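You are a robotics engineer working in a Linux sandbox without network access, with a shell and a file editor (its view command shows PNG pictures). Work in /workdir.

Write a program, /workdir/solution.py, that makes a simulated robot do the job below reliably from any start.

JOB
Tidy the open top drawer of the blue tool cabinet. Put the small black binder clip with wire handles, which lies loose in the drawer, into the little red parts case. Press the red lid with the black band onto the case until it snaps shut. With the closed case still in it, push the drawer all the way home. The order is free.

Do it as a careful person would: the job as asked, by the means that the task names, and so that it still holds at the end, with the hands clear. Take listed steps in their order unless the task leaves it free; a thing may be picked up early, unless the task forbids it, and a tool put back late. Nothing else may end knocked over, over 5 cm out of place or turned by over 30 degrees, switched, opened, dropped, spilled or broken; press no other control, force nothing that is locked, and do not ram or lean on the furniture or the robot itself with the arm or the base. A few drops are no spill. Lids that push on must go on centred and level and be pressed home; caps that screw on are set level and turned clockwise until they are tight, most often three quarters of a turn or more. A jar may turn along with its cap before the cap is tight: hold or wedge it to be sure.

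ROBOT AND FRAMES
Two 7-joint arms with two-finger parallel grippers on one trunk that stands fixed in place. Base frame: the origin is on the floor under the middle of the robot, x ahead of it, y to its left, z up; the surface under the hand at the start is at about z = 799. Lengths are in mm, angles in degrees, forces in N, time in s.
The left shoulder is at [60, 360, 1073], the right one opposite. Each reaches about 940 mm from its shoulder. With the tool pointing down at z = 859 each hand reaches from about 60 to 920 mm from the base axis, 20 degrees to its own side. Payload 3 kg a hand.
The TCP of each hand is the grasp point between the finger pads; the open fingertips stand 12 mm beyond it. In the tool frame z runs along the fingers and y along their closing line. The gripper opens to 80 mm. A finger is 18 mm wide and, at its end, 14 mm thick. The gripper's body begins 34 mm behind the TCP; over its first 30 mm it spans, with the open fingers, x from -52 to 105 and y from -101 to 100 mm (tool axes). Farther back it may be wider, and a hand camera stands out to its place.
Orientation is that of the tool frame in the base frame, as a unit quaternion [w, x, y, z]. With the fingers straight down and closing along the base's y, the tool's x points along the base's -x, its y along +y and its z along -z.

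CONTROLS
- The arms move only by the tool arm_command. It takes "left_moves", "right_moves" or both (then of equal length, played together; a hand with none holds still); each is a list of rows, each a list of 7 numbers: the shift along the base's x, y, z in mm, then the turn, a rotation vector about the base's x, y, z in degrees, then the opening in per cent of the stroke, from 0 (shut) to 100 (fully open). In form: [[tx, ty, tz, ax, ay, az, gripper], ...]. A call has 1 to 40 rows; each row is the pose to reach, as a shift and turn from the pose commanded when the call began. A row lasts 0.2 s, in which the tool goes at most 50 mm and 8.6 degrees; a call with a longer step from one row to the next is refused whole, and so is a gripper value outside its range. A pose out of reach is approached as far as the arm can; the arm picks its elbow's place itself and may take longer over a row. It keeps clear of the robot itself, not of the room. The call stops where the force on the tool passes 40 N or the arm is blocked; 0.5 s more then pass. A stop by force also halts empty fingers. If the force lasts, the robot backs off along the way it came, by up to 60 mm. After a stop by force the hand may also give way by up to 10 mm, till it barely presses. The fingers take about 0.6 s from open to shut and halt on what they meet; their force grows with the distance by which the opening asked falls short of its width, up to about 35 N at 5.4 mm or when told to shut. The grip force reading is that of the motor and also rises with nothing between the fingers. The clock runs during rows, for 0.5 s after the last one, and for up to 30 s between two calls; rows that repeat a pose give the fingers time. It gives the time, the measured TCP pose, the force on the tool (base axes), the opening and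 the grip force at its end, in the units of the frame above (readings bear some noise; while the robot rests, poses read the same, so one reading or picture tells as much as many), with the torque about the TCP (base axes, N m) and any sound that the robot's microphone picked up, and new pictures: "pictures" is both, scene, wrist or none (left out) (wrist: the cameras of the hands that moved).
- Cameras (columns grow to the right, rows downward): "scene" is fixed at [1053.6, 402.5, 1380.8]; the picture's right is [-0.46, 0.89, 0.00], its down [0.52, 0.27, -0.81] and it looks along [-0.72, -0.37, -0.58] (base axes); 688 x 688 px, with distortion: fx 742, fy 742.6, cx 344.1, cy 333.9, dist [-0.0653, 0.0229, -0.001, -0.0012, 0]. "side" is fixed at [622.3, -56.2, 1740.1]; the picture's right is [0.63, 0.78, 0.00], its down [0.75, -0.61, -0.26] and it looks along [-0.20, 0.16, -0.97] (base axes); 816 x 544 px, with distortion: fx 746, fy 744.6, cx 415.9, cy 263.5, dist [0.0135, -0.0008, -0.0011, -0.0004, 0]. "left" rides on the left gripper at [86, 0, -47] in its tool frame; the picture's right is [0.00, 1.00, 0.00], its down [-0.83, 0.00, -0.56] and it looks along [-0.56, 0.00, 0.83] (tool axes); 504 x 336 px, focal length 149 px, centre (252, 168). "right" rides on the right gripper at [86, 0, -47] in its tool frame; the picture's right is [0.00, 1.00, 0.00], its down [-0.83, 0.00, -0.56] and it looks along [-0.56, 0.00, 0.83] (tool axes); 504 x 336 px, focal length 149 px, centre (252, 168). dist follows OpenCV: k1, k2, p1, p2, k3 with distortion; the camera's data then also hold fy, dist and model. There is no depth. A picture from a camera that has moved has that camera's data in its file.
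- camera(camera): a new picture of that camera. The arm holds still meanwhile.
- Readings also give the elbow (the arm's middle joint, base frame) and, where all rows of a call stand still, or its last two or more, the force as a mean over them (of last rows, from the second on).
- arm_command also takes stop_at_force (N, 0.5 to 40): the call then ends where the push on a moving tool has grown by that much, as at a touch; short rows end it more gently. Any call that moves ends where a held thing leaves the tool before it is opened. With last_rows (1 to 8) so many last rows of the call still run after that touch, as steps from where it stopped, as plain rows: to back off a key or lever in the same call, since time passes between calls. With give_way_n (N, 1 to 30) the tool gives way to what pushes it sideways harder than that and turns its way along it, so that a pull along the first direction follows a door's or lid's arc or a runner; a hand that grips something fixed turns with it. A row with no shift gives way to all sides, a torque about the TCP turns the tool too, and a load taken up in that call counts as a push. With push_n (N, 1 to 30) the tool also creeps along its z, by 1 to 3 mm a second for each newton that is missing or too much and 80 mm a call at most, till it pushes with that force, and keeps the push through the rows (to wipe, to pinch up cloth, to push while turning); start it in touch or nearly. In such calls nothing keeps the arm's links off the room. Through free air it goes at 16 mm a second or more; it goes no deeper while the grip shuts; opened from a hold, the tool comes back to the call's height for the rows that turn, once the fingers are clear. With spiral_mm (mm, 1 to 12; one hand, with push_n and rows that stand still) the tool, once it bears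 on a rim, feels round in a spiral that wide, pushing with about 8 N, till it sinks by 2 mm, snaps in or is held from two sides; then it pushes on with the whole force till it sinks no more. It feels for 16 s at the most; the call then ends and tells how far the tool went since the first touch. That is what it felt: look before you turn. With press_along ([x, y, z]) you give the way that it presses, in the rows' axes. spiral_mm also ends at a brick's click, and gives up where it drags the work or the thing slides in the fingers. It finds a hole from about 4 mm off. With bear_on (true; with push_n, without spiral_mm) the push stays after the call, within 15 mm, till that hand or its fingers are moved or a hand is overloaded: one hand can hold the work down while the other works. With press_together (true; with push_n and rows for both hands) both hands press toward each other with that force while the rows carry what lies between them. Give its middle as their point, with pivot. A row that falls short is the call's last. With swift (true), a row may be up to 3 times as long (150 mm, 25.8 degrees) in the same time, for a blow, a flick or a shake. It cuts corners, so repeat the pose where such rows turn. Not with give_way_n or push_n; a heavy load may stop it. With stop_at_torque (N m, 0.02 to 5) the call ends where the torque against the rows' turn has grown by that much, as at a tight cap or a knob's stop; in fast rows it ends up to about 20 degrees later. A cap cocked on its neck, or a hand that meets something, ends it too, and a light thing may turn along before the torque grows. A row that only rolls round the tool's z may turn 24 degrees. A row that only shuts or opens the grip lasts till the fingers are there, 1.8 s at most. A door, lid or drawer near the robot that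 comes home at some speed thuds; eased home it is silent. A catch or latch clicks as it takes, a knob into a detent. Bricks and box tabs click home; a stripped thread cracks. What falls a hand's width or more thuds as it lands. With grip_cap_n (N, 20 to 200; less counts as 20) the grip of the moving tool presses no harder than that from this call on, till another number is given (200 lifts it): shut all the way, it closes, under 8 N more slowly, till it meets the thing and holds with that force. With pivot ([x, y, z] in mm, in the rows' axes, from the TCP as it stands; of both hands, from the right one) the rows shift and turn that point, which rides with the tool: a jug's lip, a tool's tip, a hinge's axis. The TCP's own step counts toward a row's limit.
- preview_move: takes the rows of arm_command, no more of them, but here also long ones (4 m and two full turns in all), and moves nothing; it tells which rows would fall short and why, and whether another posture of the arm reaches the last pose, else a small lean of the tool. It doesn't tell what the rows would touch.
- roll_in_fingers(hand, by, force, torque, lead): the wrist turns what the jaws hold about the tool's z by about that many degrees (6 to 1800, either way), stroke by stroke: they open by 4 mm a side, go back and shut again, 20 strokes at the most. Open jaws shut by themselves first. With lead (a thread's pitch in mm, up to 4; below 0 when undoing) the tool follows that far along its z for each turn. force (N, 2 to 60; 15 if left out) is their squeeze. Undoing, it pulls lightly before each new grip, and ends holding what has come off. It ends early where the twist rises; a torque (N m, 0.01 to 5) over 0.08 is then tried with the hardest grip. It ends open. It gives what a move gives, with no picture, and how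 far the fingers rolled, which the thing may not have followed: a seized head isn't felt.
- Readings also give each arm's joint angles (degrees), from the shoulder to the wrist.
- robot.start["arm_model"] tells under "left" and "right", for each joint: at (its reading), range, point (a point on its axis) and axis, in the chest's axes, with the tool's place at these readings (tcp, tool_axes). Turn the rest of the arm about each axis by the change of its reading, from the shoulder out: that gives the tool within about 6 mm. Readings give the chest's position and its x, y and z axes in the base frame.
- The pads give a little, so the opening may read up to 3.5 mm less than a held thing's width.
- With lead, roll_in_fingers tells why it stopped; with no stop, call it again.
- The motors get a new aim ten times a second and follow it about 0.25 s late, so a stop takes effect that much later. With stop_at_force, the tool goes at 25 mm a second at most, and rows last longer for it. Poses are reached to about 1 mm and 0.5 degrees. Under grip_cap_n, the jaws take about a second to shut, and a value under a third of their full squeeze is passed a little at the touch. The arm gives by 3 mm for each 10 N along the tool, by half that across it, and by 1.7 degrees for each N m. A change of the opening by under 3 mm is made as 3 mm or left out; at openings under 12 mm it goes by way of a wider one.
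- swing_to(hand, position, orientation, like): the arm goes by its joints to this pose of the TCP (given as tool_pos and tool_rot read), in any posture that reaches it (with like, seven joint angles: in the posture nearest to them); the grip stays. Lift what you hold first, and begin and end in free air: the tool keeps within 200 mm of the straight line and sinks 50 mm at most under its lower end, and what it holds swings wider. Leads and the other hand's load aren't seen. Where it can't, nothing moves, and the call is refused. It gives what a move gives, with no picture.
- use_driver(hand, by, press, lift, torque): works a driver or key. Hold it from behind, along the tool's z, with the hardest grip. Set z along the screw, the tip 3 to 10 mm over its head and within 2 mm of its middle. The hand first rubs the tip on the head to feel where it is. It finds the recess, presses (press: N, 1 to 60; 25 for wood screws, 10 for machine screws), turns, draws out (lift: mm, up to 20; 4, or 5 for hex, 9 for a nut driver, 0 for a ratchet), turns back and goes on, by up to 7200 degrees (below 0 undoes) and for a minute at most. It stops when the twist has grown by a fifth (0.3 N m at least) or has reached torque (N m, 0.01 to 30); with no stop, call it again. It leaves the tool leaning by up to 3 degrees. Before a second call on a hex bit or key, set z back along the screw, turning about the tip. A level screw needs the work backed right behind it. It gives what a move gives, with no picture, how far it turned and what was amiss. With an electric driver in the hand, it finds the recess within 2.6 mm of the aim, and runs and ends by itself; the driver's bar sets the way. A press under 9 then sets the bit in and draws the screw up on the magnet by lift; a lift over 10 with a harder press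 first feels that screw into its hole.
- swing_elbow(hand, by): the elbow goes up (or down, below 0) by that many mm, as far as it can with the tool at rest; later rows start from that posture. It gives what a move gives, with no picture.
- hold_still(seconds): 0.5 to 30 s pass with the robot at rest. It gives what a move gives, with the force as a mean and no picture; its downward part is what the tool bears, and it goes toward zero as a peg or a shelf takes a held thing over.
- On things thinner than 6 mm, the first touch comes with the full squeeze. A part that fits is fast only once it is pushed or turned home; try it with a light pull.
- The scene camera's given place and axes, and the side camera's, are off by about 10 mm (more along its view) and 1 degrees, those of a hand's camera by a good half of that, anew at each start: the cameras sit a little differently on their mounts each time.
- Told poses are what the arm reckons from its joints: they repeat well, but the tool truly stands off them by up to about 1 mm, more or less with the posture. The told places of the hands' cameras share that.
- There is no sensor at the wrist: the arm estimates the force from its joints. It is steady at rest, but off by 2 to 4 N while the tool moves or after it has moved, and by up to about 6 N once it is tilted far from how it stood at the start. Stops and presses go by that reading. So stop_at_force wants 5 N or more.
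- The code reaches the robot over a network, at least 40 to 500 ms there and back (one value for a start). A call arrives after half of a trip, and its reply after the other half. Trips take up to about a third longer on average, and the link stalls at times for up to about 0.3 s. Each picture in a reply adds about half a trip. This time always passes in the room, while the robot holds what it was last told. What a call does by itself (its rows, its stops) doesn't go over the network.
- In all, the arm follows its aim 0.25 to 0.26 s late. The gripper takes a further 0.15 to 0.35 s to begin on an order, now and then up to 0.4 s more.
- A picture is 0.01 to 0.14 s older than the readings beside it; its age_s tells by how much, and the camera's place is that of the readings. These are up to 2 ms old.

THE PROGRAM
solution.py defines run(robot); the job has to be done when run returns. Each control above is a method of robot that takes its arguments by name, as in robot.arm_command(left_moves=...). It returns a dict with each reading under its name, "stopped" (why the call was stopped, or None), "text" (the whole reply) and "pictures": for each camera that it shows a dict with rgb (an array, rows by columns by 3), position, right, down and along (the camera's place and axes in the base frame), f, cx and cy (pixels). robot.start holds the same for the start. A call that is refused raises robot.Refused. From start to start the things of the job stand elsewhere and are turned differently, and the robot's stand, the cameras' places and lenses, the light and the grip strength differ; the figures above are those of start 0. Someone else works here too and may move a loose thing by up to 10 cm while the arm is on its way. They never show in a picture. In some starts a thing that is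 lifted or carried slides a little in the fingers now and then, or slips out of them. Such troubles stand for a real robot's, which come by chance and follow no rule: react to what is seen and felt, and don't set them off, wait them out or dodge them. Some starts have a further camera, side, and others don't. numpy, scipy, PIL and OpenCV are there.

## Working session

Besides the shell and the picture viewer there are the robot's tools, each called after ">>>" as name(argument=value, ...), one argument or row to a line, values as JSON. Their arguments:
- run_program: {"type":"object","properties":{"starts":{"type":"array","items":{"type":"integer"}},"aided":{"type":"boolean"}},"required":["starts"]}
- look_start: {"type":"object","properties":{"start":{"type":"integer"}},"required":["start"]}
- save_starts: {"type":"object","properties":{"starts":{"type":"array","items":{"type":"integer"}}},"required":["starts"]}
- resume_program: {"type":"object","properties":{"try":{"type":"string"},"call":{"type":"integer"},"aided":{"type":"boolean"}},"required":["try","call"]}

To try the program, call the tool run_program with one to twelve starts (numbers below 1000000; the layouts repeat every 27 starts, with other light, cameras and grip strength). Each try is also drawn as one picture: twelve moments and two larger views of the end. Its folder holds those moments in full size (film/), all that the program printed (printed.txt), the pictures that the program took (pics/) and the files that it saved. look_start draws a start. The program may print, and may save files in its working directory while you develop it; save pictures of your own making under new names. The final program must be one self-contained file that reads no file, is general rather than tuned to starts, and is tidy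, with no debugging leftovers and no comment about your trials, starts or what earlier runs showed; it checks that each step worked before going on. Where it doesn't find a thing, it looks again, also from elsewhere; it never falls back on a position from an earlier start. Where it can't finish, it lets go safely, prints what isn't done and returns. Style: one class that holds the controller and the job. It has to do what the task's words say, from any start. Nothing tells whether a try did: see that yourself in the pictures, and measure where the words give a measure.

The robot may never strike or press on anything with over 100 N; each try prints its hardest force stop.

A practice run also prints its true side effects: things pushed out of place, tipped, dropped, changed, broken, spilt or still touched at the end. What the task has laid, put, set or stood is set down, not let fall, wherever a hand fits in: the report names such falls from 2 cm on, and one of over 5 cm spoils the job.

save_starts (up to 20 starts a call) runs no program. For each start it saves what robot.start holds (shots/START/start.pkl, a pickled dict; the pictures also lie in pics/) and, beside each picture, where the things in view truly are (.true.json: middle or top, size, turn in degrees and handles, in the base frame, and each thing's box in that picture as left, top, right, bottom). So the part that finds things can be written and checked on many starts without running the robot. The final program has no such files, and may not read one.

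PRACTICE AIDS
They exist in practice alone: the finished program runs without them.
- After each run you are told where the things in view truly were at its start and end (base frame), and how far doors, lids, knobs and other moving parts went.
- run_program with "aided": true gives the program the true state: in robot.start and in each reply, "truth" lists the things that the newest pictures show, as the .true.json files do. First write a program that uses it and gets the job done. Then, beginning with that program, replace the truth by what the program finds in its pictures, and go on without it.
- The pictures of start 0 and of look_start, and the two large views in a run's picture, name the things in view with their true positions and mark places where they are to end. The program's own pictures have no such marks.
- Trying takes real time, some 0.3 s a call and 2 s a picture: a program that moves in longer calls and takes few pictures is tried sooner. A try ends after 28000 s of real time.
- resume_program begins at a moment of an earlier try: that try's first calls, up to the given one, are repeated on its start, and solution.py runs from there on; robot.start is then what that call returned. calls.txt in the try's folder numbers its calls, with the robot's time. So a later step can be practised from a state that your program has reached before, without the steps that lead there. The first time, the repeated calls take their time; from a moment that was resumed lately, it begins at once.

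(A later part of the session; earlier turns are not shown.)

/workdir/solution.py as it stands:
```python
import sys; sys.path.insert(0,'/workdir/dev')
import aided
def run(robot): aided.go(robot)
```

```bash
cd /workdir; cp dev/core.py solution.py; sed -n 1,470p solution.py
```

```text
"""Put the binder clip into the parts case, snap the lid on and shut the drawer.

Lengths are in mm, angles in degrees. A hand pose is (x, y, z, yaw, pitch, roll) in the base
frame, with the fingers straight down at zero pitch and roll; a thing's place is (x, y, z, yaw)
of the middle of its foot. The drawer frame has its origin under the middle of the drawer's
inner front wall, u running toward the cabinet and v to the left.
"""
from collections import Counter
from contextlib import contextmanager, suppress
from itertools import compress, islice, product
from operator import itemgetter
from types import SimpleNamespace

import cv2
import numpy as np
from scipy import ndimage
from scipy.cluster.hierarchy import fclusterdata
from scipy.optimize import least_squares
from scipy.spatial.transform import Rotation


class DrawerTidier:
    GOALS = {"clip": "putting the clip into the case", "lid": "snapping the lid shut",
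             "case": "leaving the shut case in its place", "drawer": "pushing the drawer home"}

    HANDS = ("left", "right")
    SIDE = {"left": 1, "right": -1}
    OTHER = {"left": "right", "right": "left"}
    CAMERAS = ("left", "right", "scene", "side")

    # The furniture, as boxes (low corner, high corner). The cabinet's u counts from its face.
    FLOOR = 799.0
    HALF_WIDTH = 300.5
    DEPTH = 397.0
    WIDEST = 352.0  # the u of the cabinet's face with the drawer just short of its end stop
    DRAWER = {
        "floor": ((0, -303, 780), (400, 303, FLOOR)),
        "front wall": ((-17, -316, 783), (0, 316, 901)),
        "back wall": ((DEPTH, -303, 780), (400, 303, 901)),
        "left wall": ((0, HALF_WIDTH, 780), (400, 303, 901)),
        "right wall": ((0, -303, 780), (400, -HALF_WIDTH, 901)),
        "panel": ((-17, -315, 901), (-2, 315, 930.5)),
        "handle": ((-51.5, -291, 902), (-18, 291, 927.5)),
    }
    DRAWER_BODY = ((-8, -HALF_WIDTH, 780), (DEPTH, HALF_WIDTH, 901))  # all that looks dark of it
    CABINET = {
        "rail": ((0, -339.5, 933), (450, 339.5, 971)),
        "left side": ((0, 316, 0), (450, 339.5, 933)),
        "right side": ((0, -339.5, 0), (450, -316, 933)),
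        "lower drawers": ((-34, -316, 0), (450, 316, 780)),
        "oven base": ((-2, -250, 971), (500, 250, 1080)),
        "oven door": ((-12, -255, 1078), (500, 255, 1600)),
        "oven dial": ((-29, -187, 1004), (0, -133, 1059)),
        "oven handle": ((-74, -219, 1190), (-10, -191, 1440)),
    }

    # The loose things. The clip's wire handles point along its +y.
    SIZE = {"case": (90.0, 50.0, 40.0), "lid": (92.0, 52.0, 13.5), "clip": (32.0, 53.0, 17.0)}
    # Their outlines, as (half length, half width, foot, top, rounding, 1 for red or -1 for black).
    SHAPES = {"case": [(45.2, 25.4, 0, 41.6, 4.2, 1)],
              "lid": [(46.1, 26, 0, 11, 5, 1), (14.8, 26, 10.8, 12.8, 0.5, -1)]}
    RIM = 40.0  # the height of the lid's foot on the case
    LID_TOP = 11.0
    JOLT = 8.0  # how far loose things slide on as the drawer shuts itself
    CLIP_BODY_Y = -18.0
    CLIP_BACK = ((-26, -22, -4), (15, 16.7, 8))  # places along the lying clip's body and its heights there
    # A quarter of the clip, as lines (start, end, outward way): the spine, the knee and the lip
    # across it, the rim of its open side, and a wire handle.
    CLIP_LINES = (((0, -25.3, 7.6), (15, -25.3, 7.6), (0, -0.7, 0.7)), ((0, -9, 7), (15, -9, 7), (0, 0.3, 1)),
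                  ((0, -5, 1), (9, -5, 1), (0, 1, 0)), ((16.3, -24, 7.4), (16.3, -9, 6), (0.7, 0, 0.7)),
                  ((16.3, -25.3, 0), (16.3, -25.3, 7), (0.7, -0.7, 0)), ((13, -5.5, 1), (7, -1.5, 1), (0, 1, 0)),
                  ((5.3, 1, 0.5), (7, 22, 0.5), (1, 0, 0)), ((0, 26, 0.5), (4.5, 26, 0.5), (0, 1, 0)))
    # The ways in which the clip can rest, as turns about its x and y.
    STANCES = {"lying": (-7, 0), "standing": (90, 0), "side": (0, 90)}
    # For each of them, where the fingertips take the clip and how wide it is there.
    CLIP_GRIPS = {"lying": ((0, CLIP_BODY_Y, 3), 32), "standing": ((0, 0, 41), 14), "side": ((0, CLIP_BODY_Y, 12), 15)}

    # Mixes of red, green and blue that bring out the edges of things.
    RED, BLUE, LIGHT = (1, -0.55, 0), (-1, 0, 1), (0.3, 0.3, 0)
    # The scores from which a thing counts as seen.
    SURE = {"drawer": 0.2, "case": 0.55, "lid": 0.55, "clip": 0.2}
    EDGE_SCORE = 0.06  # what the lid's or the case's own edges add to the score of a clip on them
    # Where the left hand looks over the drawer from, as (v, z, yaw, pitch); the right one mirrors it.
    VIEWPOINTS = ((130, 1010, 0, 20), (200, 930, 80, 15), (40, 930, 60, 10), (110, 930, -80, 15), (0, 990, -50, 0))
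    # How the hands draw back from where they start, step by step, until they see enough of the drawer.
    STEPS_BACK = ((-110, 0, 0, 0, 20, 0), (-50, 0, 40, 25, 0, 0))

    # The robot.
    HAND_CAMERA = (86, 0, -47)
    TIP = 12.0
    FINGER_HALF_WIDTH = 9.0
    FINGER_THICKNESS = 14.0
    STROKE = 80.0
    JOINT_STEPS = (36, 16, 36, 16, 16, 16, 16)  # the most that each joint may turn between two checked poses
    PARKING = ((270, 540, 1130), (200, 620, 1130), (330, 450, 1130), (300, 520, 1270))  # for the left hand
    LEANS = (0, 15, 30, 44, 58, -15, -24, -30)
    MARGIN = 4.0
    TRAVEL_MARGIN = 8.0
    ARM_MARGIN = 8.0
    # How far a fixed camera and a hand camera may sit off their told place and axes.
    MOUNT_SPREAD = ((8, 8, 14, 0.8, 0.8, 0.8), (4, 4, 5, 0.5, 0.5, 0.5))

    def __init__(self, robot):
        self.robot = robot
        self.reading = robot.start
        self.troubles = (RuntimeError, ValueError, LookupError, robot.Refused)
        self.sounds = []
        chest = np.array(robot.start["chest position"])
        self.arms = {}
        for hand in self.HANDS:
            model = {key: np.array(value, float) for key, value in robot.start["arm_model"][hand].items()}
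            model["point"] += chest
            model["tcp"] += chest
            self.arms[hand] = SimpleNamespace(**model, pose=np.zeros(6), parked=False, load=None,
                                              opening=self.gap(hand))
            self.arms[hand].pose = self.measured(hand)
        self.mounts = {name: np.zeros(6) for name in self.CAMERAS}
        self.overview = [self.view(camera, picture) for camera, picture in robot.start["pictures"].items()]
        self.steps_back = list(self.STEPS_BACK)
        self.drawer = np.zeros(4)
        self.face = 0.0
        self.marks = np.zeros((0, 3))
        self.things = {}
        self.doubted = {}
        self.size = dict(self.SIZE)
        self.stance = "lying"
        self.held = None
        self.touched = False
        self.lifted = False
        self.jammed = False
        self.snapped = False
        self.case_home = None
        self.draws = 0
        self.knocks = 0
        self.chance = np.random.default_rng(0)
        self.done = dict.fromkeys(self.GOALS, False)

    # ------------------------------------------------------------------ geometry

    @staticmethod
    def wrap(angle, period=360.0):
        return (angle + period / 2) % period - period / 2

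    @staticmethod
    def angle(first, second):
        return np.degrees(np.arctan2(np.linalg.norm(np.cross(first, second)), np.dot(first, second)))

    @staticmethod
    def turned(points, yaw):
        """Points turned about the vertical."""
        cos, sin = np.cos(np.radians(yaw)), np.sin(np.radians(yaw))
        x, y, z = np.moveaxis(np.asarray(points, float), -1, 0)
        return np.stack(np.broadcast_arrays(cos * x - sin * y, sin * x + cos * y, z), -1)

    def from_frame(self, place, points):
        place = np.asarray(place, float)
        return self.turned(points, place[..., 3]) + place[..., :3]

    def into_frame(self, place, points):
        return self.turned(np.asarray(points, float) - place[:3], -place[3])

    @staticmethod
    def tool_axes(poses):
        angles = np.asarray(poses, float)[..., [3, 5, 4]]
        return Rotation.from_euler("ZXY", angles, degrees=True).as_matrix() * [-1, 1, -1]

    @staticmethod
    def raised(pose, height):
        return pose + [0, 0, height, 0, 0, 0]

    def outline(self, name):
        length, width, height = self.size[name]
        return (-length / 2, -width / 2, 0), (length / 2, width / 2, height)

    def clip_lines(self, stance, step=5.0):
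        """The clip's lines as (points, direction, outward way), about the middle of its foot."""
        turn = Rotation.from_euler("xy", self.STANCES[stance], degrees=True).as_matrix()
        lines = np.vstack([np.array(self.CLIP_LINES) * (x, 1, z) for x in (1, -1) for z in (1, -1)]) @ turn.T
        ends = lines[:, :2].reshape(-1, 3)
        lines[:, :2] -= np.r_[(ends.min(0) + ends.max(0))[:2] / 2, ends[:, 2].min()]
        counts = np.ceil(np.linalg.norm(lines[:, 1] - lines[:, 0], axis=1) / step)
        return [(start + np.outer((np.arange(count) + 0.5) / count, end - start), end - start, outward)
                for (start, end, outward), count in zip(lines, counts)]

    def furniture(self):
        """The drawer's and the cabinet's boxes as name: (frame, low corner, high corner)."""
        cabinet = np.r_[self.from_frame(self.drawer, (self.face, 0, 0)), self.drawer[3]]
        boxes = {name: (self.drawer, *box) for name, box in self.DRAWER.items()}
        return boxes | {name: (cabinet, *box) for name, box in self.CABINET.items()}

    def obstacles(self):
        return self.furniture() | {name: (place, *self.outline(name)) for name, place in self.things.items()}

    def distance(self, points, box):
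        """Signed distance of points from a box."""
        frame, low, high = box
        local = self.into_frame(frame, points)
        beyond = np.maximum(low - local, local - high)
        return np.linalg.norm(np.maximum(beyond, 0), axis=-1) + np.minimum(beyond.max(-1), 0)

    # ------------------------------------------------------------------ the robot's shape

    def finger_balls(self, opening, side):
        """Balls (x, y, z, radius) in the tool frame that outline one finger."""
        levels = ((10, 14), (2, 14), (-6, 16), (-14, 21), (-22, 25), (-32, 28))
        return np.array([(x, side * (opening / 2 + y), z, 2)
                         for z, thickness in levels for x in (-7, 7) for y in (2, thickness - 2)])

    @staticmethod
    def hand_parts():
        """Balls in the tool frame that outline the palm, its block, the camera and the flange."""
        across, upward = np.linspace(-97, 96, 14), np.linspace(-41, -120, 7)
        palm = [(x * (1 + (-41 - z) / 120), y, z, 6) for x in (-14, 14) for y in across for z in upward
                if y in across[[0, -1]] or z in upward[[0, 3, -1]]]
        block = [(-48, y, z, 5) for y in (-14, 0, 14) for z in (-48, -63, -78)]
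        camera = [(x, y, z, 5) for y in (-9, 9) for x, z in ((92, -48), (105, -57), (97, -71), (83, -62))]
        stalk = [(x, 0, z, 8) for x, z in ((72, -70), (58, -78), (44, -86))]
        flange = [(0, 0, z, r) for z, r in ((-100, 36), (-130, 46), (-165, 47), (-200, 48), (-225, 47))]
        flange += [(34 * np.cos(angle), 34 * np.sin(angle), -254, 15) for angle in np.arange(10) * np.pi / 5]
        return [np.array(part, float) for part in (palm, block, camera + stalk, flange)]

    def chain(self, hand, joints):
        """Joint points, joint axes, TCP and tool axes at these joint angles."""
        arm = self.arms[hand]
        steps = Rotation.from_rotvec(arm.axis * (joints - arm.at)[:, None], degrees=True).as_matrix()
        turn, shift = np.eye(3), np.zeros(3)
        points, axes = np.empty((7, 3)), np.empty((7, 3))
        for i, step in enumerate(steps):
            points[i], axes[i] = turn @ arm.point[i] + shift, turn @ arm.axis[i]
            turn = turn @ step
            shift = points[i] - turn @ arm.point[i]
        return points, axes, turn @ arm.tcp + shift, turn @ arm.tool_axes.T

    def arm_balls(self, hand, joints):
        """Balls in the base frame that outline the arm from the shoulder to the wrist."""
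        points, axes, tcp, tool = self.chain(hand, joints)
        shoulder, upper, elbow, wrist = points[1:5]
        back, aside = axes[4] * np.sign(axes[4] @ (elbow - wrist)), -self.SIDE[hand] * axes[5]
        head = tcp - 207 * tool[:, 2]
        balls = [(shoulder + share * (upper - shoulder), 68) for share in (0.25, 0.5, 0.75)]
        balls += [(elbow + out * axes[3], 62) for out in (-55, 0, 55)]
        balls += [(wrist + far * back + out * aside, radius) for far, out, radius in (
            (300, 0, 62), (250, 0, 62), (200, 20, 60), (150, 65, 38), (105, 85, 38), (60, 90, 42),
            (0, 85, 52), (0, 40, 52), (0, -5, 52))]
        balls += [((wrist + head) / 2 + 15 * aside, 52), (head + 25 * aside, 46)]
        return np.array([(*centre, radius) for centre, radius in balls])

    def follow(self, hand, joints, poses):
        """The joint angles that the arm passes along the poses; None if it cannot follow them."""
        low, high = self.arms[hand].range.T + [[8], [-8]]
        low[3] = 40
        slack = np.array([0, 1, 0, 1, 1, 1, 1])
        low, high = np.minimum(low, joints - slack), np.maximum(high, joints + slack)

        def solve(matrix):
            step = np.degrees(matrix.T @ np.linalg.solve(matrix @ matrix.T + 1e-5 * np.eye(6), error))
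            return step, (joints + step >= low) & (joints + step <= high)

        track = []
        for pose, goal in zip(poses, self.tool_axes(poses)):
            points, axes, tcp, tool = self.chain(hand, joints)
            error = np.r_[(pose[:3] - tcp) / 1000, np.cross(tool.T, goal.T).sum(0) / 2]
            jacobian = np.r_[np.cross(axes, (tcp - points) / 1000).T, axes.T]
            step, within = solve(jacobian)
            # A shoulder joint at its stop leaves its share to the others.
            if within.sum() == 6 and within[0] != within[2]:
                step, within = solve(jacobian * within)
            if (abs(step) > self.JOINT_STEPS).any() or not within.all():
                return None
            joints = joints + step
            track.append(joints)
        return track

    def room_around(self, balls, boxes):
        """For each set of balls, the least distance from the boxes."""
        room = np.full(balls.shape[:-2], 999.0)
        corners = np.array(list(product(*zip(balls.min((0, 1))[:3], balls.max((0, 1))[:3]))))
        for box in boxes:
            local = self.into_frame(box[0], corners)
            if (local.min(0) - box[2]).max() < 100 and (box[1] - local.max(0)).max() < 100:
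                room = np.minimum(room, (self.distance(balls[..., :3], box) - balls[..., 3]).min(-1))
        return room

    def hand_room(self, poses, opening, touch=(), load=None, boxes=None):
        """Free room round the hand at each pose; fingers and load may meet the boxes named in touch."""
        poses = np.atleast_2d(poses)
        boxes = boxes or self.obstacles()
        axes = self.tool_axes(poses)

        def placed(balls):
            centres = balls[:, :3] @ axes.transpose(0, 2, 1) + poses[:, None, :3]
            return np.dstack([centres, np.broadcast_to(balls[:, 3], centres.shape[:2])])

        tips = [self.finger_balls(opening, side) for side in (-1, 1)] + ([] if load is None else [load])
        others = [box for name, box in boxes.items() if name not in touch]
        return np.minimum(self.room_around(placed(np.vstack(self.hand_parts())), boxes.values()),
                          self.room_around(placed(np.vstack(tips)), others))

    def arm_room(self, hand, track, boxes=None):
        balls = np.array([self.arm_balls(hand, joints) for joints in track])
        return self.room_around(balls, (boxes or self.obstacles()).values())

    # ------------------------------------------------------------------ planning

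    @staticmethod
    def between(stops, step=15.0, turn=5.0):
        """Poses from the first stop on through the others, at most a step and a turn apart."""
        poses = []
        for start, end in zip(stops, stops[1:]):
            change = end - start
            count = np.ceil(max(np.linalg.norm(change[:3]) / step, np.linalg.norm(change[3:]) / turn, 1))
            poses += [start + change * i / count for i in range(1, int(count) + 1)]
        return np.array(poses)

    def detours(self, pose):
        """Ways out from a pose into the free air over the drawer, the shortest first."""
        u, v, z = self.into_frame(self.drawer, pose[:3])

        def inward(to_u, height, upright):
            spot = self.from_frame(self.drawer, (to_u, np.clip(v, -170, 170), max(z, height)))
            return np.r_[spot, pose[3], pose[4:] * (1 - upright)]

        middle = self.face / 2
        back = pose - np.r_[70 * self.tool_axes(pose)[:, 2], 0, 0, 0]
        return [[], [inward(middle, 885, 1)], [self.raised(pose, max(985 - z, 30))], [back],
                [back, inward(middle, 940, 1)], [inward(middle - 40, 1010, 1)], [inward(20, 1060, 0.5)],
                [np.r_[self.from_frame(self.drawer, (u - 90, v, max(z, 1010))), pose[3:]]]]

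    def route(self, hand, goal, opening, load=None, onward=()):
        """Stops that bring the hand to the goal clear of everything, such that it can go onward."""
        start, joints = self.arms[hand].pose, self.joints(hand)
        boxes = self.obstacles()
        direct = self.follow(hand, joints, self.between([start, goal, *onward]))
        if direct is not None and self.arm_room(hand, direct[-1:])[0] < 0:
            return None
        need = min(self.TRAVEL_MARGIN, self.hand_room([start, goal], opening, load=load).min() - 1)
        arm_need = min(self.ARM_MARGIN, self.arm_room(hand, [joints])[0] - 1)

        def clear(*stops):
            if len(stops) < 2:
                return True
            return self.hand_room(self.between(stops), opening, load=load, boxes=boxes).min() >= need

        if direct is not None and clear(start, goal) and self.arm_room(hand, direct).min() >= arm_need:
            return [goal]
        outs = [way for way in self.detours(start) if clear(start, *way)]
        ins = [way[::-1] for way in self.detours(goal) if clear(goal, *way)]
        routes = [[start, *out, *back, goal] for out, back in product(outs, ins)][1:]
        routes.sort(key=lambda stops: np.linalg.norm(np.diff(stops, axis=0)[:, :3], axis=1).sum())
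        for stops in islice((stops for stops in routes if clear(*stops)), 2 if direct is None else 6):
            track = self.follow(hand, joints, self.between([*stops, *onward]))
            if track is not None and self.arm_room(hand, track, boxes).min() >= arm_need:
                return stops[1:]
        return None

    def aimed(self, hand, pose):
        """The pose with the yaw that the wrist can reach, and a measure of how awkward it is."""
        head, shoulder = pose[:3] - 207 * self.tool_axes(pose)[:, 2], self.arms[hand].point[1]
        reach = head - shoulder
        bearing = np.degrees(np.arctan2(reach[1], reach[0]))
        twist = self.wrap(pose[3] - bearing + 45)
        stretch = np.linalg.norm(reach)
        awkward = max(abs(twist) - 120, 0) * 0.6 + max(stretch - 680, 300 - stretch, 0) * 0.25
        if abs(twist) > 168 or stretch > 800 or np.linalg.norm(head - shoulder * (1, -1, 1)) < 280:
            awkward = np.inf
        return np.r_[pose[:3], bearing - 45 + twist, pose[4:]], awkward

    def plans(self, options, touch=(), hands=HANDS, load=None, rise=0.0, tries=30):
        """Feasible plans for the options, the best first.

        An option has a pose, an opening and a cost, and may have poses to go onward through. Its
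        plan adds the hand, the hover pose that lies rise away from it and the route to there.
        """
        unmoved = {name: box for name, box in self.obstacles().items() if name not in touch or name == "floor"}
        ranked = []
        for opening in {option.opening for option in options}:
            group = [option for option in options if option.opening == opening]
            poses = np.array([option.pose for option in group])
            rooms = self.hand_room(poses, opening, touch, load)
            going = (rooms >= self.MARGIN) & [hasattr(option, "onward") for option in group]
            if going.any():
                ends = poses[going] + [option.onward[-1] for option in compress(group, going)]
                rooms[going] = np.minimum(rooms[going], self.hand_room(ends, opening, touch, load, unmoved))
            for option, room in zip(group, rooms):
                for hand in hands if room >= self.MARGIN else ():
                    pose, awkward = self.aimed(hand, option.pose)
                    arm = self.arms[hand]
                    cost = (option.cost + awkward + 2.0 * max(16 - room, 0) + 10 * arm.parked
                            + 0.02 * abs(pose[3] - arm.pose[3]))
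                    if np.isfinite(cost):
                        ranked.append((cost, hand, pose, option))
        for cost, hand, pose, option in sorted(ranked, key=itemgetter(0))[:tries]:
            onward = [pose + change for change in getattr(option, "onward", ())]
            if onward and self.hand_room(self.between([pose, *onward], step=8), option.opening, touch, load,
                                         unmoved).min() < self.MARGIN - 0.5:
                continue
            for way in (np.array([0, 0, 1.0]), -self.tool_axes(pose)[:, 2]):
                hover = pose + np.r_[way * rise / way[2], 0, 0, 0]
                path = self.between([pose, hover], step=8)
                if self.hand_room(path, option.opening, touch, load).min() >= self.MARGIN - 0.5:
                    stops = self.route(hand, hover, option.opening, load, [pose, *onward])
                    if stops is not None:
                        yield SimpleNamespace(**vars(option) | dict(hand=hand, pose=pose, hover=hover, stops=stops,
                                                                    touch=touch))
                    break

    def best(self, options, **how):
        return next(self.plans(options, **how), None)

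    # ------------------------------------------------------------------ moving

    def joints(self, hand):
        return np.array(self.reading[hand + "_joint angles"], float)

    def gap(self, hand):
        return self.reading[hand + "_grip_width"]

    def measured(self, hand):
        w, x, y, z = self.reading[hand + "_tool_rot"]
        turn = Rotation.from_matrix(Rotation.from_quat([x, y, z, w]).as_matrix() * [-1, 1, -1])
        yaw, roll, pitch = turn.as_euler("ZXY", degrees=True)
        known = self.arms[hand].pose[3]
        return np.r_[self.reading[hand + "_tool_pos"], known + self.wrap(yaw - known), pitch, roll]

    def note(self, reading):
        self.reading = reading
        self.sounds += [line for line in reading["text"].splitlines() if line.startswith("heard")]

    def heard(self, sound):
        return any(sound in line for line in self.sounds)

    def slide(self, hand, goal, step=40.0, rest=0, **limits):
        """Move straight to the goal. Tells whether the move ran to its end."""
        arm = self.arms[hand]
        poses = self.between([arm.pose, goal], step, turn=7.0)
        poses = np.vstack([poses] + [goal] * rest)
        for first in range(0, len(poses), 24):
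            part = poses[first:first + 24]
            turns = Rotation.from_matrix(self.tool_axes(part) @ self.tool_axes(arm.pose).T)
            grip = np.full(len(part), np.clip(100 * arm.opening / self.STROKE, 0, 100))
            rows = np.c_[part[:, :3] - arm.pose[:3], turns.as_rotvec(degrees=True), grip]
            self.note(self.robot.arm_command(**{hand + "_moves": rows.tolist()}, **limits))
            arm.pose, arm.parked = part[-1], False
            if self.reading["stopped"]:
                arm.pose = self.measured(hand)
                return False
        return True

    def move(self, hand, goal, step=40.0, **limits):
        """Move straight through free air. Anything in the way is a setback, from which the hand backs off."""
        arm, start = self.arms[hand], self.arms[hand].pose
        if not self.slide(hand, goal, step, **limits):
            if "held thing" in self.reading["stopped"]:
                raise RuntimeError(f"what the {hand} hand held has slipped out")
            self.knocks += 1
            self.slide(hand, self.between([arm.pose, start], step=25, turn=8)[0], 10)
            self.look_around()
            raise RuntimeError(f"the {hand} hand met something in its way")
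        error = self.measured(hand) - goal
        if np.linalg.norm(error[:3]) > 6 or abs(error[3:]).max() > 3:
            arm.pose = self.measured(hand)
            raise RuntimeError(f"the {hand} hand fell short of its goal")

    def travel(self, hand, stops):
        """Pass through planned stops, slowly where there is little room."""
        arm = self.arms[hand]
        for goal in stops:
            if abs(goal - arm.pose).max() > 0.3:
                room = self.hand_room(self.between([arm.pose, goal]), arm.opening, load=arm.load).min()
                self.move(hand, goal, np.clip(room, 15, 20 if arm.load is not None else 40))
```

```bash
cd /workdir; sed -n 470,930p solution.py
```

```text
                self.move(hand, goal, np.clip(room, 15, 20 if arm.load is not None else 40))

    def set_grip(self, hand, opening, **limits):
        arm = self.arms[hand]
        if arm.opening != opening:
            arm.opening = opening
            self.slide(hand, arm.pose, rest=2, **limits)

    def park(self, hand):
        """Take the hand out of the way, to its own side of the robot, and leave its elbow high."""
        side = self.SIDE[hand]
        if self.arms[hand].parked:
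            return
        for (x, y, z), turn in product(self.PARKING, (0, -60, 60)):
            goal = np.array([x, side * y, z, side * 30 - 20 + turn, 0, 0], float)
            stops = self.route(hand, goal, self.arms[hand].opening)
            if stops is not None:
                self.travel(hand, stops)
                if abs(self.joints(hand)[2]) > 20:
                    self.note(self.robot.swing_elbow(hand=hand, by=200))
                self.arms[hand].parked = True
                return
        raise RuntimeError(f"no clear way to park the {hand} hand")

    def approach(self, plan):
        """Bring the plan's hand to its hover pose, with the other hand out of the way."""
        self.park(self.OTHER[plan.hand])
        if self.arms[plan.hand].load is None:
            self.arms[plan.hand].opening = plan.opening
        self.travel(plan.hand, plan.stops)

    # ------------------------------------------------------------------ pictures

    def block(self, frame, low, high):
        """An upright box as a block: (origin, axes, low corner, high corner)."""
        return frame[:3], self.turned(np.eye(3), frame[3]).T, np.array(low, float), np.array(high, float)

    def robot_blocks(self):
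        """Blocks that cover the arms, the hands and what they hold."""
        blocks = []
        for hand in self.arms:
            pose = self.measured(hand)
            fingers = [self.finger_balls(self.gap(hand), side) for side in (-1, 1)]
            parts = [part for balls in fingers for part in (balls[:12], balls[8:])] + self.hand_parts()
            blocks += [(pose[:3], self.tool_axes(pose), (balls[:, :3] - balls[:, 3:]).min(0) - 3,
                        (balls[:, :3] + balls[:, 3:]).max(0) + 3) for balls in parts]
            blocks += [self.block(np.r_[ball[:3], 0], [-ball[3]] * 3, [ball[3]] * 3)
                       for ball in self.arm_balls(hand, self.joints(hand))]
        return blocks

    def view(self, camera, picture):
        """A picture without lens distortion, with its camera's told data and the robot's parts as they stood."""
        lens = np.array([(picture["f"], 0, picture["cx"] - 0.5),
                         (0, picture.get("fy", picture["f"]), picture["cy"] - 0.5), (0, 0, 1)])
        rgb = cv2.undistort(picture["rgb"].astype(np.float32), lens, np.array(picture.get("dist", np.zeros(5))))
        axes = Rotation.from_matrix(np.transpose([picture[key] for key in ("right", "down", "along")]))
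        return SimpleNamespace(camera=camera, rgb=rgb, lens=lens, position=np.array(picture["position"], float),
                               axes=axes, robot=self.robot_blocks())

    def eye(self, view):
        """The camera's position and axes, corrected for how it sits on its mount."""
        shift, turn = self.mounts[view.camera].reshape(2, 3)
        return (view.position + view.axes.apply(shift),
                (view.axes * Rotation.from_rotvec(turn, degrees=True)).as_matrix())

    def project(self, view, points):
        position, axes = self.eye(view)
        rays = (points - position) @ axes @ view.lens.T
        return rays[..., :2] / np.maximum(rays[..., 2:], 1e-3)

    def pixel_size(self, view, points):
        position, axes = self.eye(view)
        return np.maximum((points - position) @ axes[:, 2], 1) / view.lens[0, 0]

    def top_view(self, view, cells, fine=1):
        """The picture laid onto a level grid, with fine by fine pixels for each cell."""
        position, axes = self.eye(view)
        plane = np.c_[(cells[0, 1] - cells[0, 0]) / fine, (cells[1, 0] - cells[0, 0]) / fine, cells[0, 0] - position]
        return cv2.warpPerspective(view.rgb, view.lens @ axes.T @ plane, (fine * cells.shape[1], fine * len(cells)),
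                                   flags=cv2.INTER_LINEAR | cv2.WARP_INVERSE_MAP, borderMode=cv2.BORDER_REPLICATE)

    def visible(self, view, points, blocks):
        """Which points lie in the picture and are hidden neither by the robot nor by these blocks."""
        pixels = self.project(view, points)
        seen = ((pixels > 3) & (pixels < np.array(view.rgb.shape[1::-1]) - 4)).all(-1)
        position = self.eye(view)[0]
        origins, axes, lows, highs = (np.array(column)[:, None] for column in zip(*view.robot, *blocks))
        start, rays = (position - origins) @ axes[:, 0], (points[seen] - position) @ axes[:, 0] + 1e-6
        first, second = (lows - start) / rays, (highs - start) / rays
        enter, leave = np.minimum(first, second).max(-1), np.maximum(first, second).min(-1)
        seen[seen] = ~((0 < enter) & (enter < leave) & (enter < 0.99)).any(0)
        return seen

    @staticmethod
    def tint(cue, rgb):
        """How well colours answer to a cue, from -1 to 1."""
        red, green, blue = np.moveaxis(rgb, -1, 0)
        if cue == "red":
            return np.clip(((red - 1.5 * green + 0.5 * blue) / (0.4 * red + 60) - 0.3) / 0.1, -1, 1)
        if cue == "grey":
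            return np.clip((0.2 - (red - green) / (red + 20)) / 0.08, -1, 1)
        if cue == "blue":
            return np.clip(((blue - red) / (blue + 20) - 0.2) / 0.1, -1, 1)
        return np.clip((green - 100) / 30, -1, 1)

    def grid(self, frame, half, pitch):
        """Level points round a frame's origin, along its axes."""
        u, v = (pitch * np.arange(-int(size / pitch), int(size / pitch) + 1) for size in half)
        return self.from_frame(frame, np.stack(np.broadcast_arrays(u[:, None], v, 0), -1))

    def coverage(self, view, cells, blocks):
        """A view's weight at each cell of a grid: nothing where it is hidden, and the more the nearer it is."""
        rows, columns = (np.linspace(0, size - 1, min(size, 12 + size // 8)).round().astype(int)
                         for size in cells.shape[:2])
        points = cells[np.ix_(rows, columns)]
        nearness = (200 / np.maximum(np.linalg.norm(points - view.position, axis=-1), 150)) ** 1.5
        return cv2.resize(np.float32(nearness * self.visible(view, points, blocks)), cells.shape[1::-1])

    def grain(self, view, cells):
        """How fine lines cross a grid's cells, as complex numbers of twice their angle."""
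        pitch = np.linalg.norm(cells[0, 1] - cells[0, 0])
        grey = 16 * np.sqrt(cv2.cvtColor(self.top_view(view, cells, 2), cv2.COLOR_RGB2GRAY) + 10)
        grey = cv2.GaussianBlur(grey, (0, 0), 0.8)
        grey -= cv2.GaussianBlur(grey, (0, 0), 4 / pitch)
        du, dv = (cv2.Scharr(grey, -1, *order) / (16 * pitch) for order in ((0, 1), (1, 0)))
        uu, uv, vv = (cv2.GaussianBlur(part, (0, 0), 1.2)[::2, ::2] for part in (du * du, du * dv, dv * dv))
        noise = 2.2 / np.clip(self.pixel_size(view, cells), 0.8, 2.5).astype(np.float32)
        return (vv - uu - 2j * uv) / (uu + vv + noise ** 2)

    def red_cover(self, view, cells):
        """Which cells of a grid the case or the lid covers in the view."""
        def square(size):
            return np.ones((int(size / np.linalg.norm(cells[0, 1] - cells[0, 0])) | 1,) * 2)

        red = cv2.morphologyEx(np.uint8(self.tint("red", self.top_view(view, cells)) > 0.9), cv2.MORPH_OPEN, square(5))
        return cv2.erode(cv2.dilate(red, square(48)), square(36))

    def layer(self, views, cue, cells, blocks, on_floor):
        """What the views, taken together, say for a cue at each cell of a level grid."""
        total, weights = np.zeros((2, *cells.shape[:2]), np.float32)
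        for view in views:
            weight = self.coverage(view, cells, blocks)
            if not weight.any():
                continue
            if cue in ("line", "upright"):
                evidence = self.grain(view, cells)
                weight *= 1 - self.red_cover(view, cells) * on_floor
            else:
                evidence = self.tint(cue, self.top_view(view, cells))
            if cue == "upright":
                steps = np.c_[cells[1, 0] - cells[0, 0], cells[0, 1] - cells[0, 0]]
                rays = cells - self.eye(view)[0]
                u, v = np.moveaxis(rays @ steps / np.linalg.norm(steps[:, 0]), -1, 0)
                evidence = np.float32((evidence * (u - 1j * v) ** 2).real / (u * u + v * v + (rays[..., 2] / 5) ** 2))
            total, weights = total + weight * evidence, weights + weight
        layer = total / (weights + 0.1)
        if cue == "line" and len(cells) > 50:
            long = int(80 / np.linalg.norm(cells[0, 1] - cells[0, 0])) | 1
            layer -= (np.minimum(ndimage.median_filter(layer.real, (1, long)), 0)
                      + np.maximum(ndimage.median_filter(layer.real, (long, 1)), 0))
        return layer

    def scan(self, views, template, frame, half, pitch, yaws, blocks=()):
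        """Slide and turn a template over a level window. Gives the best score and its place.

        The template's entries are (cue, weight, points). The yaws count from the window's.
        """
        cues, weights, points = zip(*[(cue, weight / len(points), point)
                                      for cue, weight, points in template for point in points])
        points = np.array(points, float)
        reach = int(np.linalg.norm(points[:, :2], axis=1).max() / pitch) + 2
        cells = self.grid(frame, np.add(half, reach * pitch), pitch)
        rows, columns = np.array(cells.shape[:2]) - 2 * reach
        layers = {(cue, z): self.layer(views, cue, cells + (0, 0, z), blocks, on_floor=frame[2] == self.FLOOR)
                  for cue, z in set(zip(cues, points[:, 2]))}
        best = (-np.inf, None)
        for yaw in yaws:
            corners = (self.turned(points, yaw)[:, :2] / pitch).round().astype(int) + reach
            spin = {"line": np.exp(-2j * np.radians(yaw))}
            scores = sum(np.real(np.complex64(weight * spin.get(cue, 1)) * layers[cue, z][i:i + rows, j:j + columns])
                         for cue, weight, z, (i, j) in zip(cues, weights, points[:, 2], corners))
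            i, j = np.unravel_index(scores.argmax(), scores.shape)
            if scores[i, j] > best[0]:
                best = (scores[i, j], np.r_[cells[i + reach, j + reach], frame[3] + yaw])
        return best

    def clip_template(self, stance, pitch):
        """The lines that the clip shows; those that face upward count most."""
        template = []
        for points, (x, y, z), outward in self.clip_lines(stance):
            weight = len(points) * np.clip(0.6 + 0.6 * outward[2], 0, 1)
            points[:, 2] = np.round(points[:, 2] / (2 * pitch)) * 2 * pitch
            upright = abs(z) > np.hypot(x, y)
            template += [("upright", weight, points) if upright
                         else ("line", weight * np.exp(-2j * np.arctan2(y, x)), points)]
        total = sum(abs(weight) for _, weight, _ in template)
        return [(cue, weight / total, points) for cue, weight, points in template if weight]

    def spot_drawer(self, views):
        """Find the cabinet roughly by its blue top rail, then the drawer by its blue front and bright handle."""
        def rows(us, v, zs, count):
            return list(product(us, np.linspace(-v, v, count), zs))

        mouth = rows((-40, -120, -200), 280, [900], 8)
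        rail = [("blue", 0.5, rows([0], 325, (940, 964), 14)),
                ("blue", -0.24, rows([0], 280, [922], 14) + rows([0], 230, [990], 14)),
                ("blue", -0.06, rows([0], 360, [952], 2) + rows([0], 390, [952], 2)),
                ("light", -0.1, mouth), ("blue", -0.1, mouth)]
        front = [("blue", 0.33, rows([-11], 306, [930], 25)), ("blue", -0.13, rows([-32], 280, [930], 15)),
                 ("light", 0.37, rows((-28, -45), 282, [930], 15)), ("light", -0.17, rows([15], 280, [900], 15))]
        _, cabinet = self.scan(views, rail, np.array([700.0, 0, 0, 0]), (400, 500), 8, range(-90, 91, 3))
        _, cabinet = self.scan(views, rail, cabinet, (24, 40), 3, np.arange(-3, 3.1, 0.5))
        opened = np.r_[self.from_frame(cabinet, (-0.7 * self.DEPTH, 0, 0)), cabinet[3]]
        _, self.drawer = self.scan(views, front, opened, (0.3 * self.DEPTH, 0), 3, [0])
        self.face = self.into_frame(self.drawer, cabinet[:3])[0]

    def furniture_blocks(self):
        return [self.block(*box) for name, box in self.furniture().items() if name != "floor"]

    def floor_window(self):
        """Frame and half size of the drawer's floor."""
        return (np.r_[self.from_frame(self.drawer, (self.DEPTH / 2, 0, self.FLOOR)), self.drawer[3]],
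                (self.DEPTH / 2, self.HALF_WIDTH))

    def specks(self, view):
        """Where the view shows small round light marks on the drawer's floor."""
        cells = self.grid(*self.floor_window(), 1.0)
        pale = cv2.GaussianBlur(self.top_view(view, cells)[..., 1:].mean(-1), (0, 0), 0.8)
        ground = cv2.morphologyEx(pale, cv2.MORPH_OPEN, np.ones((21, 21)))
        light = pale - ground
        labels, _ = ndimage.label(light > np.maximum(0.4 * ndimage.maximum_filter(light, 13), 12))
        found = []
        for label, part in enumerate(ndimage.find_objects(labels), 1):
            inside = labels[part] == label
            points, weights = cells[part][inside], light[part][inside]
            if 9 <= len(points) <= 260 and weights.max() > 28:
                narrow, wide = np.linalg.eigvalsh(np.cov(points[:, :2].T))
                if wide < 2.2 * narrow and len(points) > 11.5 * np.sqrt(narrow * wide):
                    found.append(np.average(points, 0, weights - 0.9 * weights.min()))
        found = np.reshape(found, (-1, 3))
        rims = found[:, None] + self.turned((6, 0, 0), np.arange(0, 360, 90))
        return found[self.visible(view, rims, self.furniture_blocks()).all(1)]

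    @staticmethod
    def agreeing_shift(points, marks, allowed, tolerance):
        """The allowed shift that brings most of the points onto marks, and how many those are."""
        shifts = marks[None] - points[:, None]
        choices = np.vstack([np.zeros(3), shifts[allowed(shifts)]])
        if not shifts.size:
            return choices[0], 0
        misses = np.linalg.norm(shifts - choices[:, None, None], axis=-1).min(-1)
        best = (np.maximum(1 - (misses / tolerance) ** 2, 0).sum(1) - np.linalg.norm(choices, axis=1) / 100).argmax()
        return choices[best], int((misses[best] < tolerance).sum())

    def calibrate(self, views):
        """Work out how the cameras sit on their mounts from the marks that several views share. Gives those."""
        views = sorted(views, key=lambda view: view.camera not in self.HANDS)
        for tolerance in (7.0, 3.0):
            pooled, sightings = np.zeros((0, 3)), []
            for view in views:
                points = self.specks(view)
                limit = 50 if view.camera not in self.HANDS else 22
                shift, _ = self.agreeing_shift(points, pooled, lambda shifts: np.linalg.norm(shifts, axis=-1) < limit,
                                               tolerance)
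                pooled = np.vstack([pooled, points + shift])
                sightings += [(view, pixel) for pixel in self.project(view, points)]
            if len(pooled) < 2:
                return pooled
            labels = fclusterdata(pooled, tolerance, "distance", method="average")
            shared = [label for label in set(labels) if (labels == label).sum() > 1]
            marks = np.reshape([pooled[labels == label].mean(0) for label in shared], (-1, 3))
            seen = []
            for view in views:
                own = [(shared.index(label), pixel) for label, (source, pixel) in zip(labels, sightings)
                       if source is view and label in shared]
                seen += [(view, *map(np.array, zip(*own)))] if own else []
            spread = np.ravel([self.MOUNT_SPREAD[camera in self.HANDS] for camera in self.CAMERAS])

            def misfit(values):
                self.mounts = dict(zip(self.CAMERAS, values[:24].reshape(4, 6)))
                marks[:, :2] = values[24:].reshape(-1, 2)
                errors = [(self.project(view, marks[which]) - pixels).ravel() / 0.35 for view, which, pixels in seen]
                return np.concatenate([np.arcsinh(error) for error in errors] + [values[:24] / spread])

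            start = np.r_[np.ravel(list(self.mounts.values())), marks[:, :2].ravel()]
            misfit(least_squares(misfit, start, x_scale="jac", max_nfev=40).x)
        return marks

    def silhouette(self, view, block, radius):
        """Points on the outline of a block with rounded edges, with their ways along and out of it."""
        origin, axes, low, high = block
        eye = (self.eye(view)[0] - origin) @ axes
        ends, facing = np.array([low, high]), np.array([eye < low, eye > high])
        rows = []
        for along, first, second in product(range(3), (0, 1), (0, 1)):
            a, b = (along + 1) % 3, (along + 2) % 3
            length = high[along] - low[along] - 2 * radius - 4
            if facing[first, a] != facing[second, b] and length > 0:
                way, out, middle = np.eye(3)[along], np.zeros(3), (low + high) / 2
                out[[a, b]], middle[[a, b]] = (2 * first - 1, 2 * second - 1), (ends[first, a], ends[second, b])
                normal = np.cross(way, middle - eye)
                normal *= np.sign(normal @ out) / np.linalg.norm(normal)
                rows += [(middle + radius * (normal - out) + share * length * way, way, normal)
                         for share in np.linspace(-0.5, 0.5, int(np.clip(length / 5, 2, 24)))]
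        return np.reshape(rows, (-1, 3, 3)).transpose(1, 0, 2)

    def trace(self, view, part, reach, blocks):
        """Where the outline of a coloured part truly runs in the view, within reach of where it should.

        Gives points in the part's frame, the pixels found for them, the outward ways in the picture
        and the number of points in sight for which no edge was found.
        """
        block, radius, mix = part
        points, ways, normals = self.silhouette(view, block, radius)
        origin, axes = block[:2]
        places = points @ axes.T + origin
        seen = self.visible(view, places + 0.5 * normals @ axes.T, blocks)
        if not seen.any():
            return points[seen], np.zeros((0, 2)), np.zeros((0, 2)), 0
        points, places, ways, normals = points[seen], places[seen], ways[seen] @ axes.T, normals[seen] @ axes.T
        pixels = self.project(view, places)
        outward = (self.project(view, places + ways) - pixels)[:, ::-1] * (1, -1)
        outward *= (np.sign(((self.project(view, places + normals) - pixels) * outward).sum(1))
                    / np.linalg.norm(outward, axis=1))[:, None]
        limit = np.clip(reach / self.pixel_size(view, places), 2, 30)
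        steps = np.arange(-int(limit.max()) - 3, int(limit.max()) + 3.1, 0.25)
        samples = np.float32(pixels[:, None] + steps[:, None] * outward[:, None])
        profile = cv2.remap(view.rgb, samples, None, cv2.INTER_LINEAR, borderMode=cv2.BORDER_REPLICATE) @ mix
        fall = -4 * ndimage.gaussian_filter1d(profile, 3.5, order=1)
        peak = np.where(abs(steps) <= limit[:, None], fall, -np.inf).argmax(1)
        before, top, after = (fall[np.arange(len(peak)), peak + step] for step in (-1, 0, 1))
        good = (top > 4) & (top > before) & (top >= after)
        offset = steps[peak][good] + 0.125 * (before - after)[good] / (before - 2 * top + after)[good]
        return points[good], pixels[good] + offset[:, None] * outward[good], outward[good], (~good).sum()

    def fit(self, views, parts_at, start, spread, reaches, blocks=()):
        """The values near start for which the parts' outlines lie best on the edges in the views.

        Also tells, for each point of the outlines that is in sight, whether an edge runs through it.
        """
        def misfit(trial):
            frames = [part[0][:2] for part in parts_at(trial)]
            errors = [((self.project(view, points @ frames[index][1].T + frames[index][0]) - pixels) * outward).sum(1)
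                      for view, index, points, pixels, outward, _ in traces]
            return np.concatenate([*errors, (trial - start) / spread])

        values = np.array(start, float)
        for reach in reaches:
            traces = [(view, index, *self.trace(view, part, reach, blocks))
                      for view in views for index, part in enumerate(parts_at(values))]
            values = least_squares(misfit, values, loss="cauchy", f_scale=max(reach / 5, 0.6), x_scale=spread,
                                   max_nfev=12, xtol=1e-5, ftol=1e-4).x
        return values, np.r_[abs(misfit(values)[:-len(values)]) < 1.2, np.zeros(sum(trace[-1] for trace in traces))]

    def drawer_parts(self, values):
        """The drawer's front, its handle, its dark body and the cabinet's top rail, for (x, y, yaw, face)."""
        drawer = np.r_[values[:2], 0, values[2]]
        cabinet = np.r_[self.from_frame(drawer, (values[3], 0, 0)), values[2]]
        return [(self.block(drawer, *self.DRAWER["panel"]), 0, self.BLUE),
                (self.block(drawer, *self.DRAWER["handle"]), 0, self.LIGHT),
                (self.block(drawer, *self.DRAWER_BODY), 0, np.negative(self.LIGHT)),
                (self.block(cabinet, *self.CABINET["rail"]), 0, self.BLUE)]

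    def fit_drawer(self, views):
        """Fit the drawer's place to the edges in the views, from several starts along its width.

        Gives, for each of its parts, the share of the outline that the views bear out.
        """
        def adopt(values):
            self.drawer, self.face = np.r_[values[:2], 0, values[2]], values[3]

        starts = [np.r_[self.from_frame(self.drawer, (0, across, 0))[:2], self.drawer[3], self.face]
                  for across in range(-60, 61, 20)]
        fits = []
        for values in starts:
            for reach in (15, 8, 4):
                adopt(values)
                values, agreeing = self.fit(views, self.drawer_parts, values, (30, 30, 3, 30), [reach],
                                            self.furniture_blocks())
            fits.append((agreeing.sum(), values))
        values = max(fits, key=itemgetter(0))[1]
        adopt(values)
        checks = [self.fit(views, lambda _: [part], [0], 1, [4], self.furniture_blocks())[1]
                  for part in self.drawer_parts(values)]
        return np.array([agreeing.sum() / (len(agreeing) + 10) for agreeing in checks])

    def red_template(self, name):
        """Where the open case, or the lid with its black band, is red and where it is not."""
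        def patch(xs, ys, z):
            return list(product(xs, ys, [z]))

        if name == "case":
            rim = patch(range(-42, 43, 14), (-22, 22), 39) + patch((-42, 42), (-8, 8), 39)
            return [("red", 0.7, rim), ("red", 0.3, patch((-42, 42), (-22, 0, 22), 3))]
        return [("red", 0.5, patch((-42, -21, 21, 42), (-22, 0, 22), 12)),
                ("red", -0.3, patch((-10, 10), (-20, 0, 20), 12)),
                ("red", -0.2, patch((-56, 56), (-15, 15), 12) + patch((-30, 30), (-36, 36), 12))]

    def red_parts(self, name, origin, axes):
        """The coloured parts of the case or the lid, as (block, rounding, mix of colours)."""
        return [((origin, axes, np.array([-x, -y, foot]), np.array([x, y, top])), rounding, np.multiply(sign, self.RED))
                for x, y, foot, top, rounding, sign in self.SHAPES[name]]

    # ------------------------------------------------------------------ looking

    def look(self, camera):
        """A new view. The marks on the drawer's floor show whether the drawer has slid."""
        view = self.view(camera, self.robot.camera(camera=camera)["pictures"][camera])
        axis, across = self.turned(np.eye(3)[:2], self.drawer[3])
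        shift, count = self.agreeing_shift(self.marks, self.specks(view),
                                           lambda shifts: (abs(shifts @ across) < 2) & (abs(shifts @ axis) < 80), 2.0)
        if count >= 4 and abs(shift @ axis) > 4:
            self.note_slide(shift @ axis)
        return view

    def note_slide(self, inward):
        """Move the drawer, and all that is known in it, along its runners."""
        shift = np.r_[self.turned((inward, 0, 0), self.drawer[3]), 0]
        self.drawer, self.marks, self.face = self.drawer + shift, self.marks + shift[:3], self.face - inward
        self.things = {name: place + shift for name, place in self.things.items()}

    def look_around(self):
        """New views from the fixed cameras and from the hands that are at work."""
        return [self.look(camera) for camera in self.robot.start["pictures"]
                if camera not in self.HANDS or not self.arms[camera].parked]

    def tour(self):
        """Views of all parts of the drawer, from one hand and then from the other."""
        for hand, side in self.SIDE.items():
            self.park(self.OTHER[hand])
            for v, z, yaw, pitch in self.VIEWPOINTS:
                options = [SimpleNamespace(
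                    pose=np.r_[self.from_frame(self.drawer, (self.face / 2 + du, side * v + dv, z)),
                               self.drawer[3] + side * yaw + turn, pitch + nod, 0],
                    opening=self.STROKE, cost=(abs(du) + abs(dv)) / 4 + abs(turn) / 2 + abs(nod) / 2)
                    for du, dv, turn, nod in product((0, -40), (0, -60, 60, -120, 120),
                                                     (0, -30, 30, -60, 60), (0, -15))]
                plan = self.best(options, hands=(hand,), tries=12)
                if plan is not None:
                    self.approach(plan)
                    yield self.look(hand)

    def close_views(self, point, count, slant):
        """Near views of a point from different sides, at about this angle from the vertical."""
        views, furniture = [], [box for name, box in self.furniture().items() if name != "floor"]
        for _ in range(count):
            options = []
            for yaw, pitch, spot in product(range(0, 360, 20), (0, 20, -15), product((0, 40, 72), [0], (85, 120))):
                pose = np.r_[point, self.drawer[3] + yaw, pitch, 0]
                pose[:3] -= self.tool_axes(pose) @ spot
                ray = self.tool_axes(pose) @ np.subtract(self.HAND_CAMERA, spot)
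                sight = np.c_[point + np.outer(np.linspace(0.25, 1, 12), ray), np.zeros(12)]
                if pose[2] > self.FLOOR + 75 and self.room_around(sight[None], furniture)[0] > 10:
                    alike = sum(max(slant + 22 - self.angle(ray, view.position - point), 0) for view in views)
                    cost = (abs(self.angle(ray, (0, 0, 1)) - slant) + 2 * alike + np.linalg.norm(ray) / 5
                            + abs(pitch) / 4)
                    options.append(SimpleNamespace(pose=pose, opening=self.STROKE,
                                                   cost=cost + self.chance.uniform(0, 6)))
            plan = self.best(options)
            if plan is not None:
                self.approach(plan)
```

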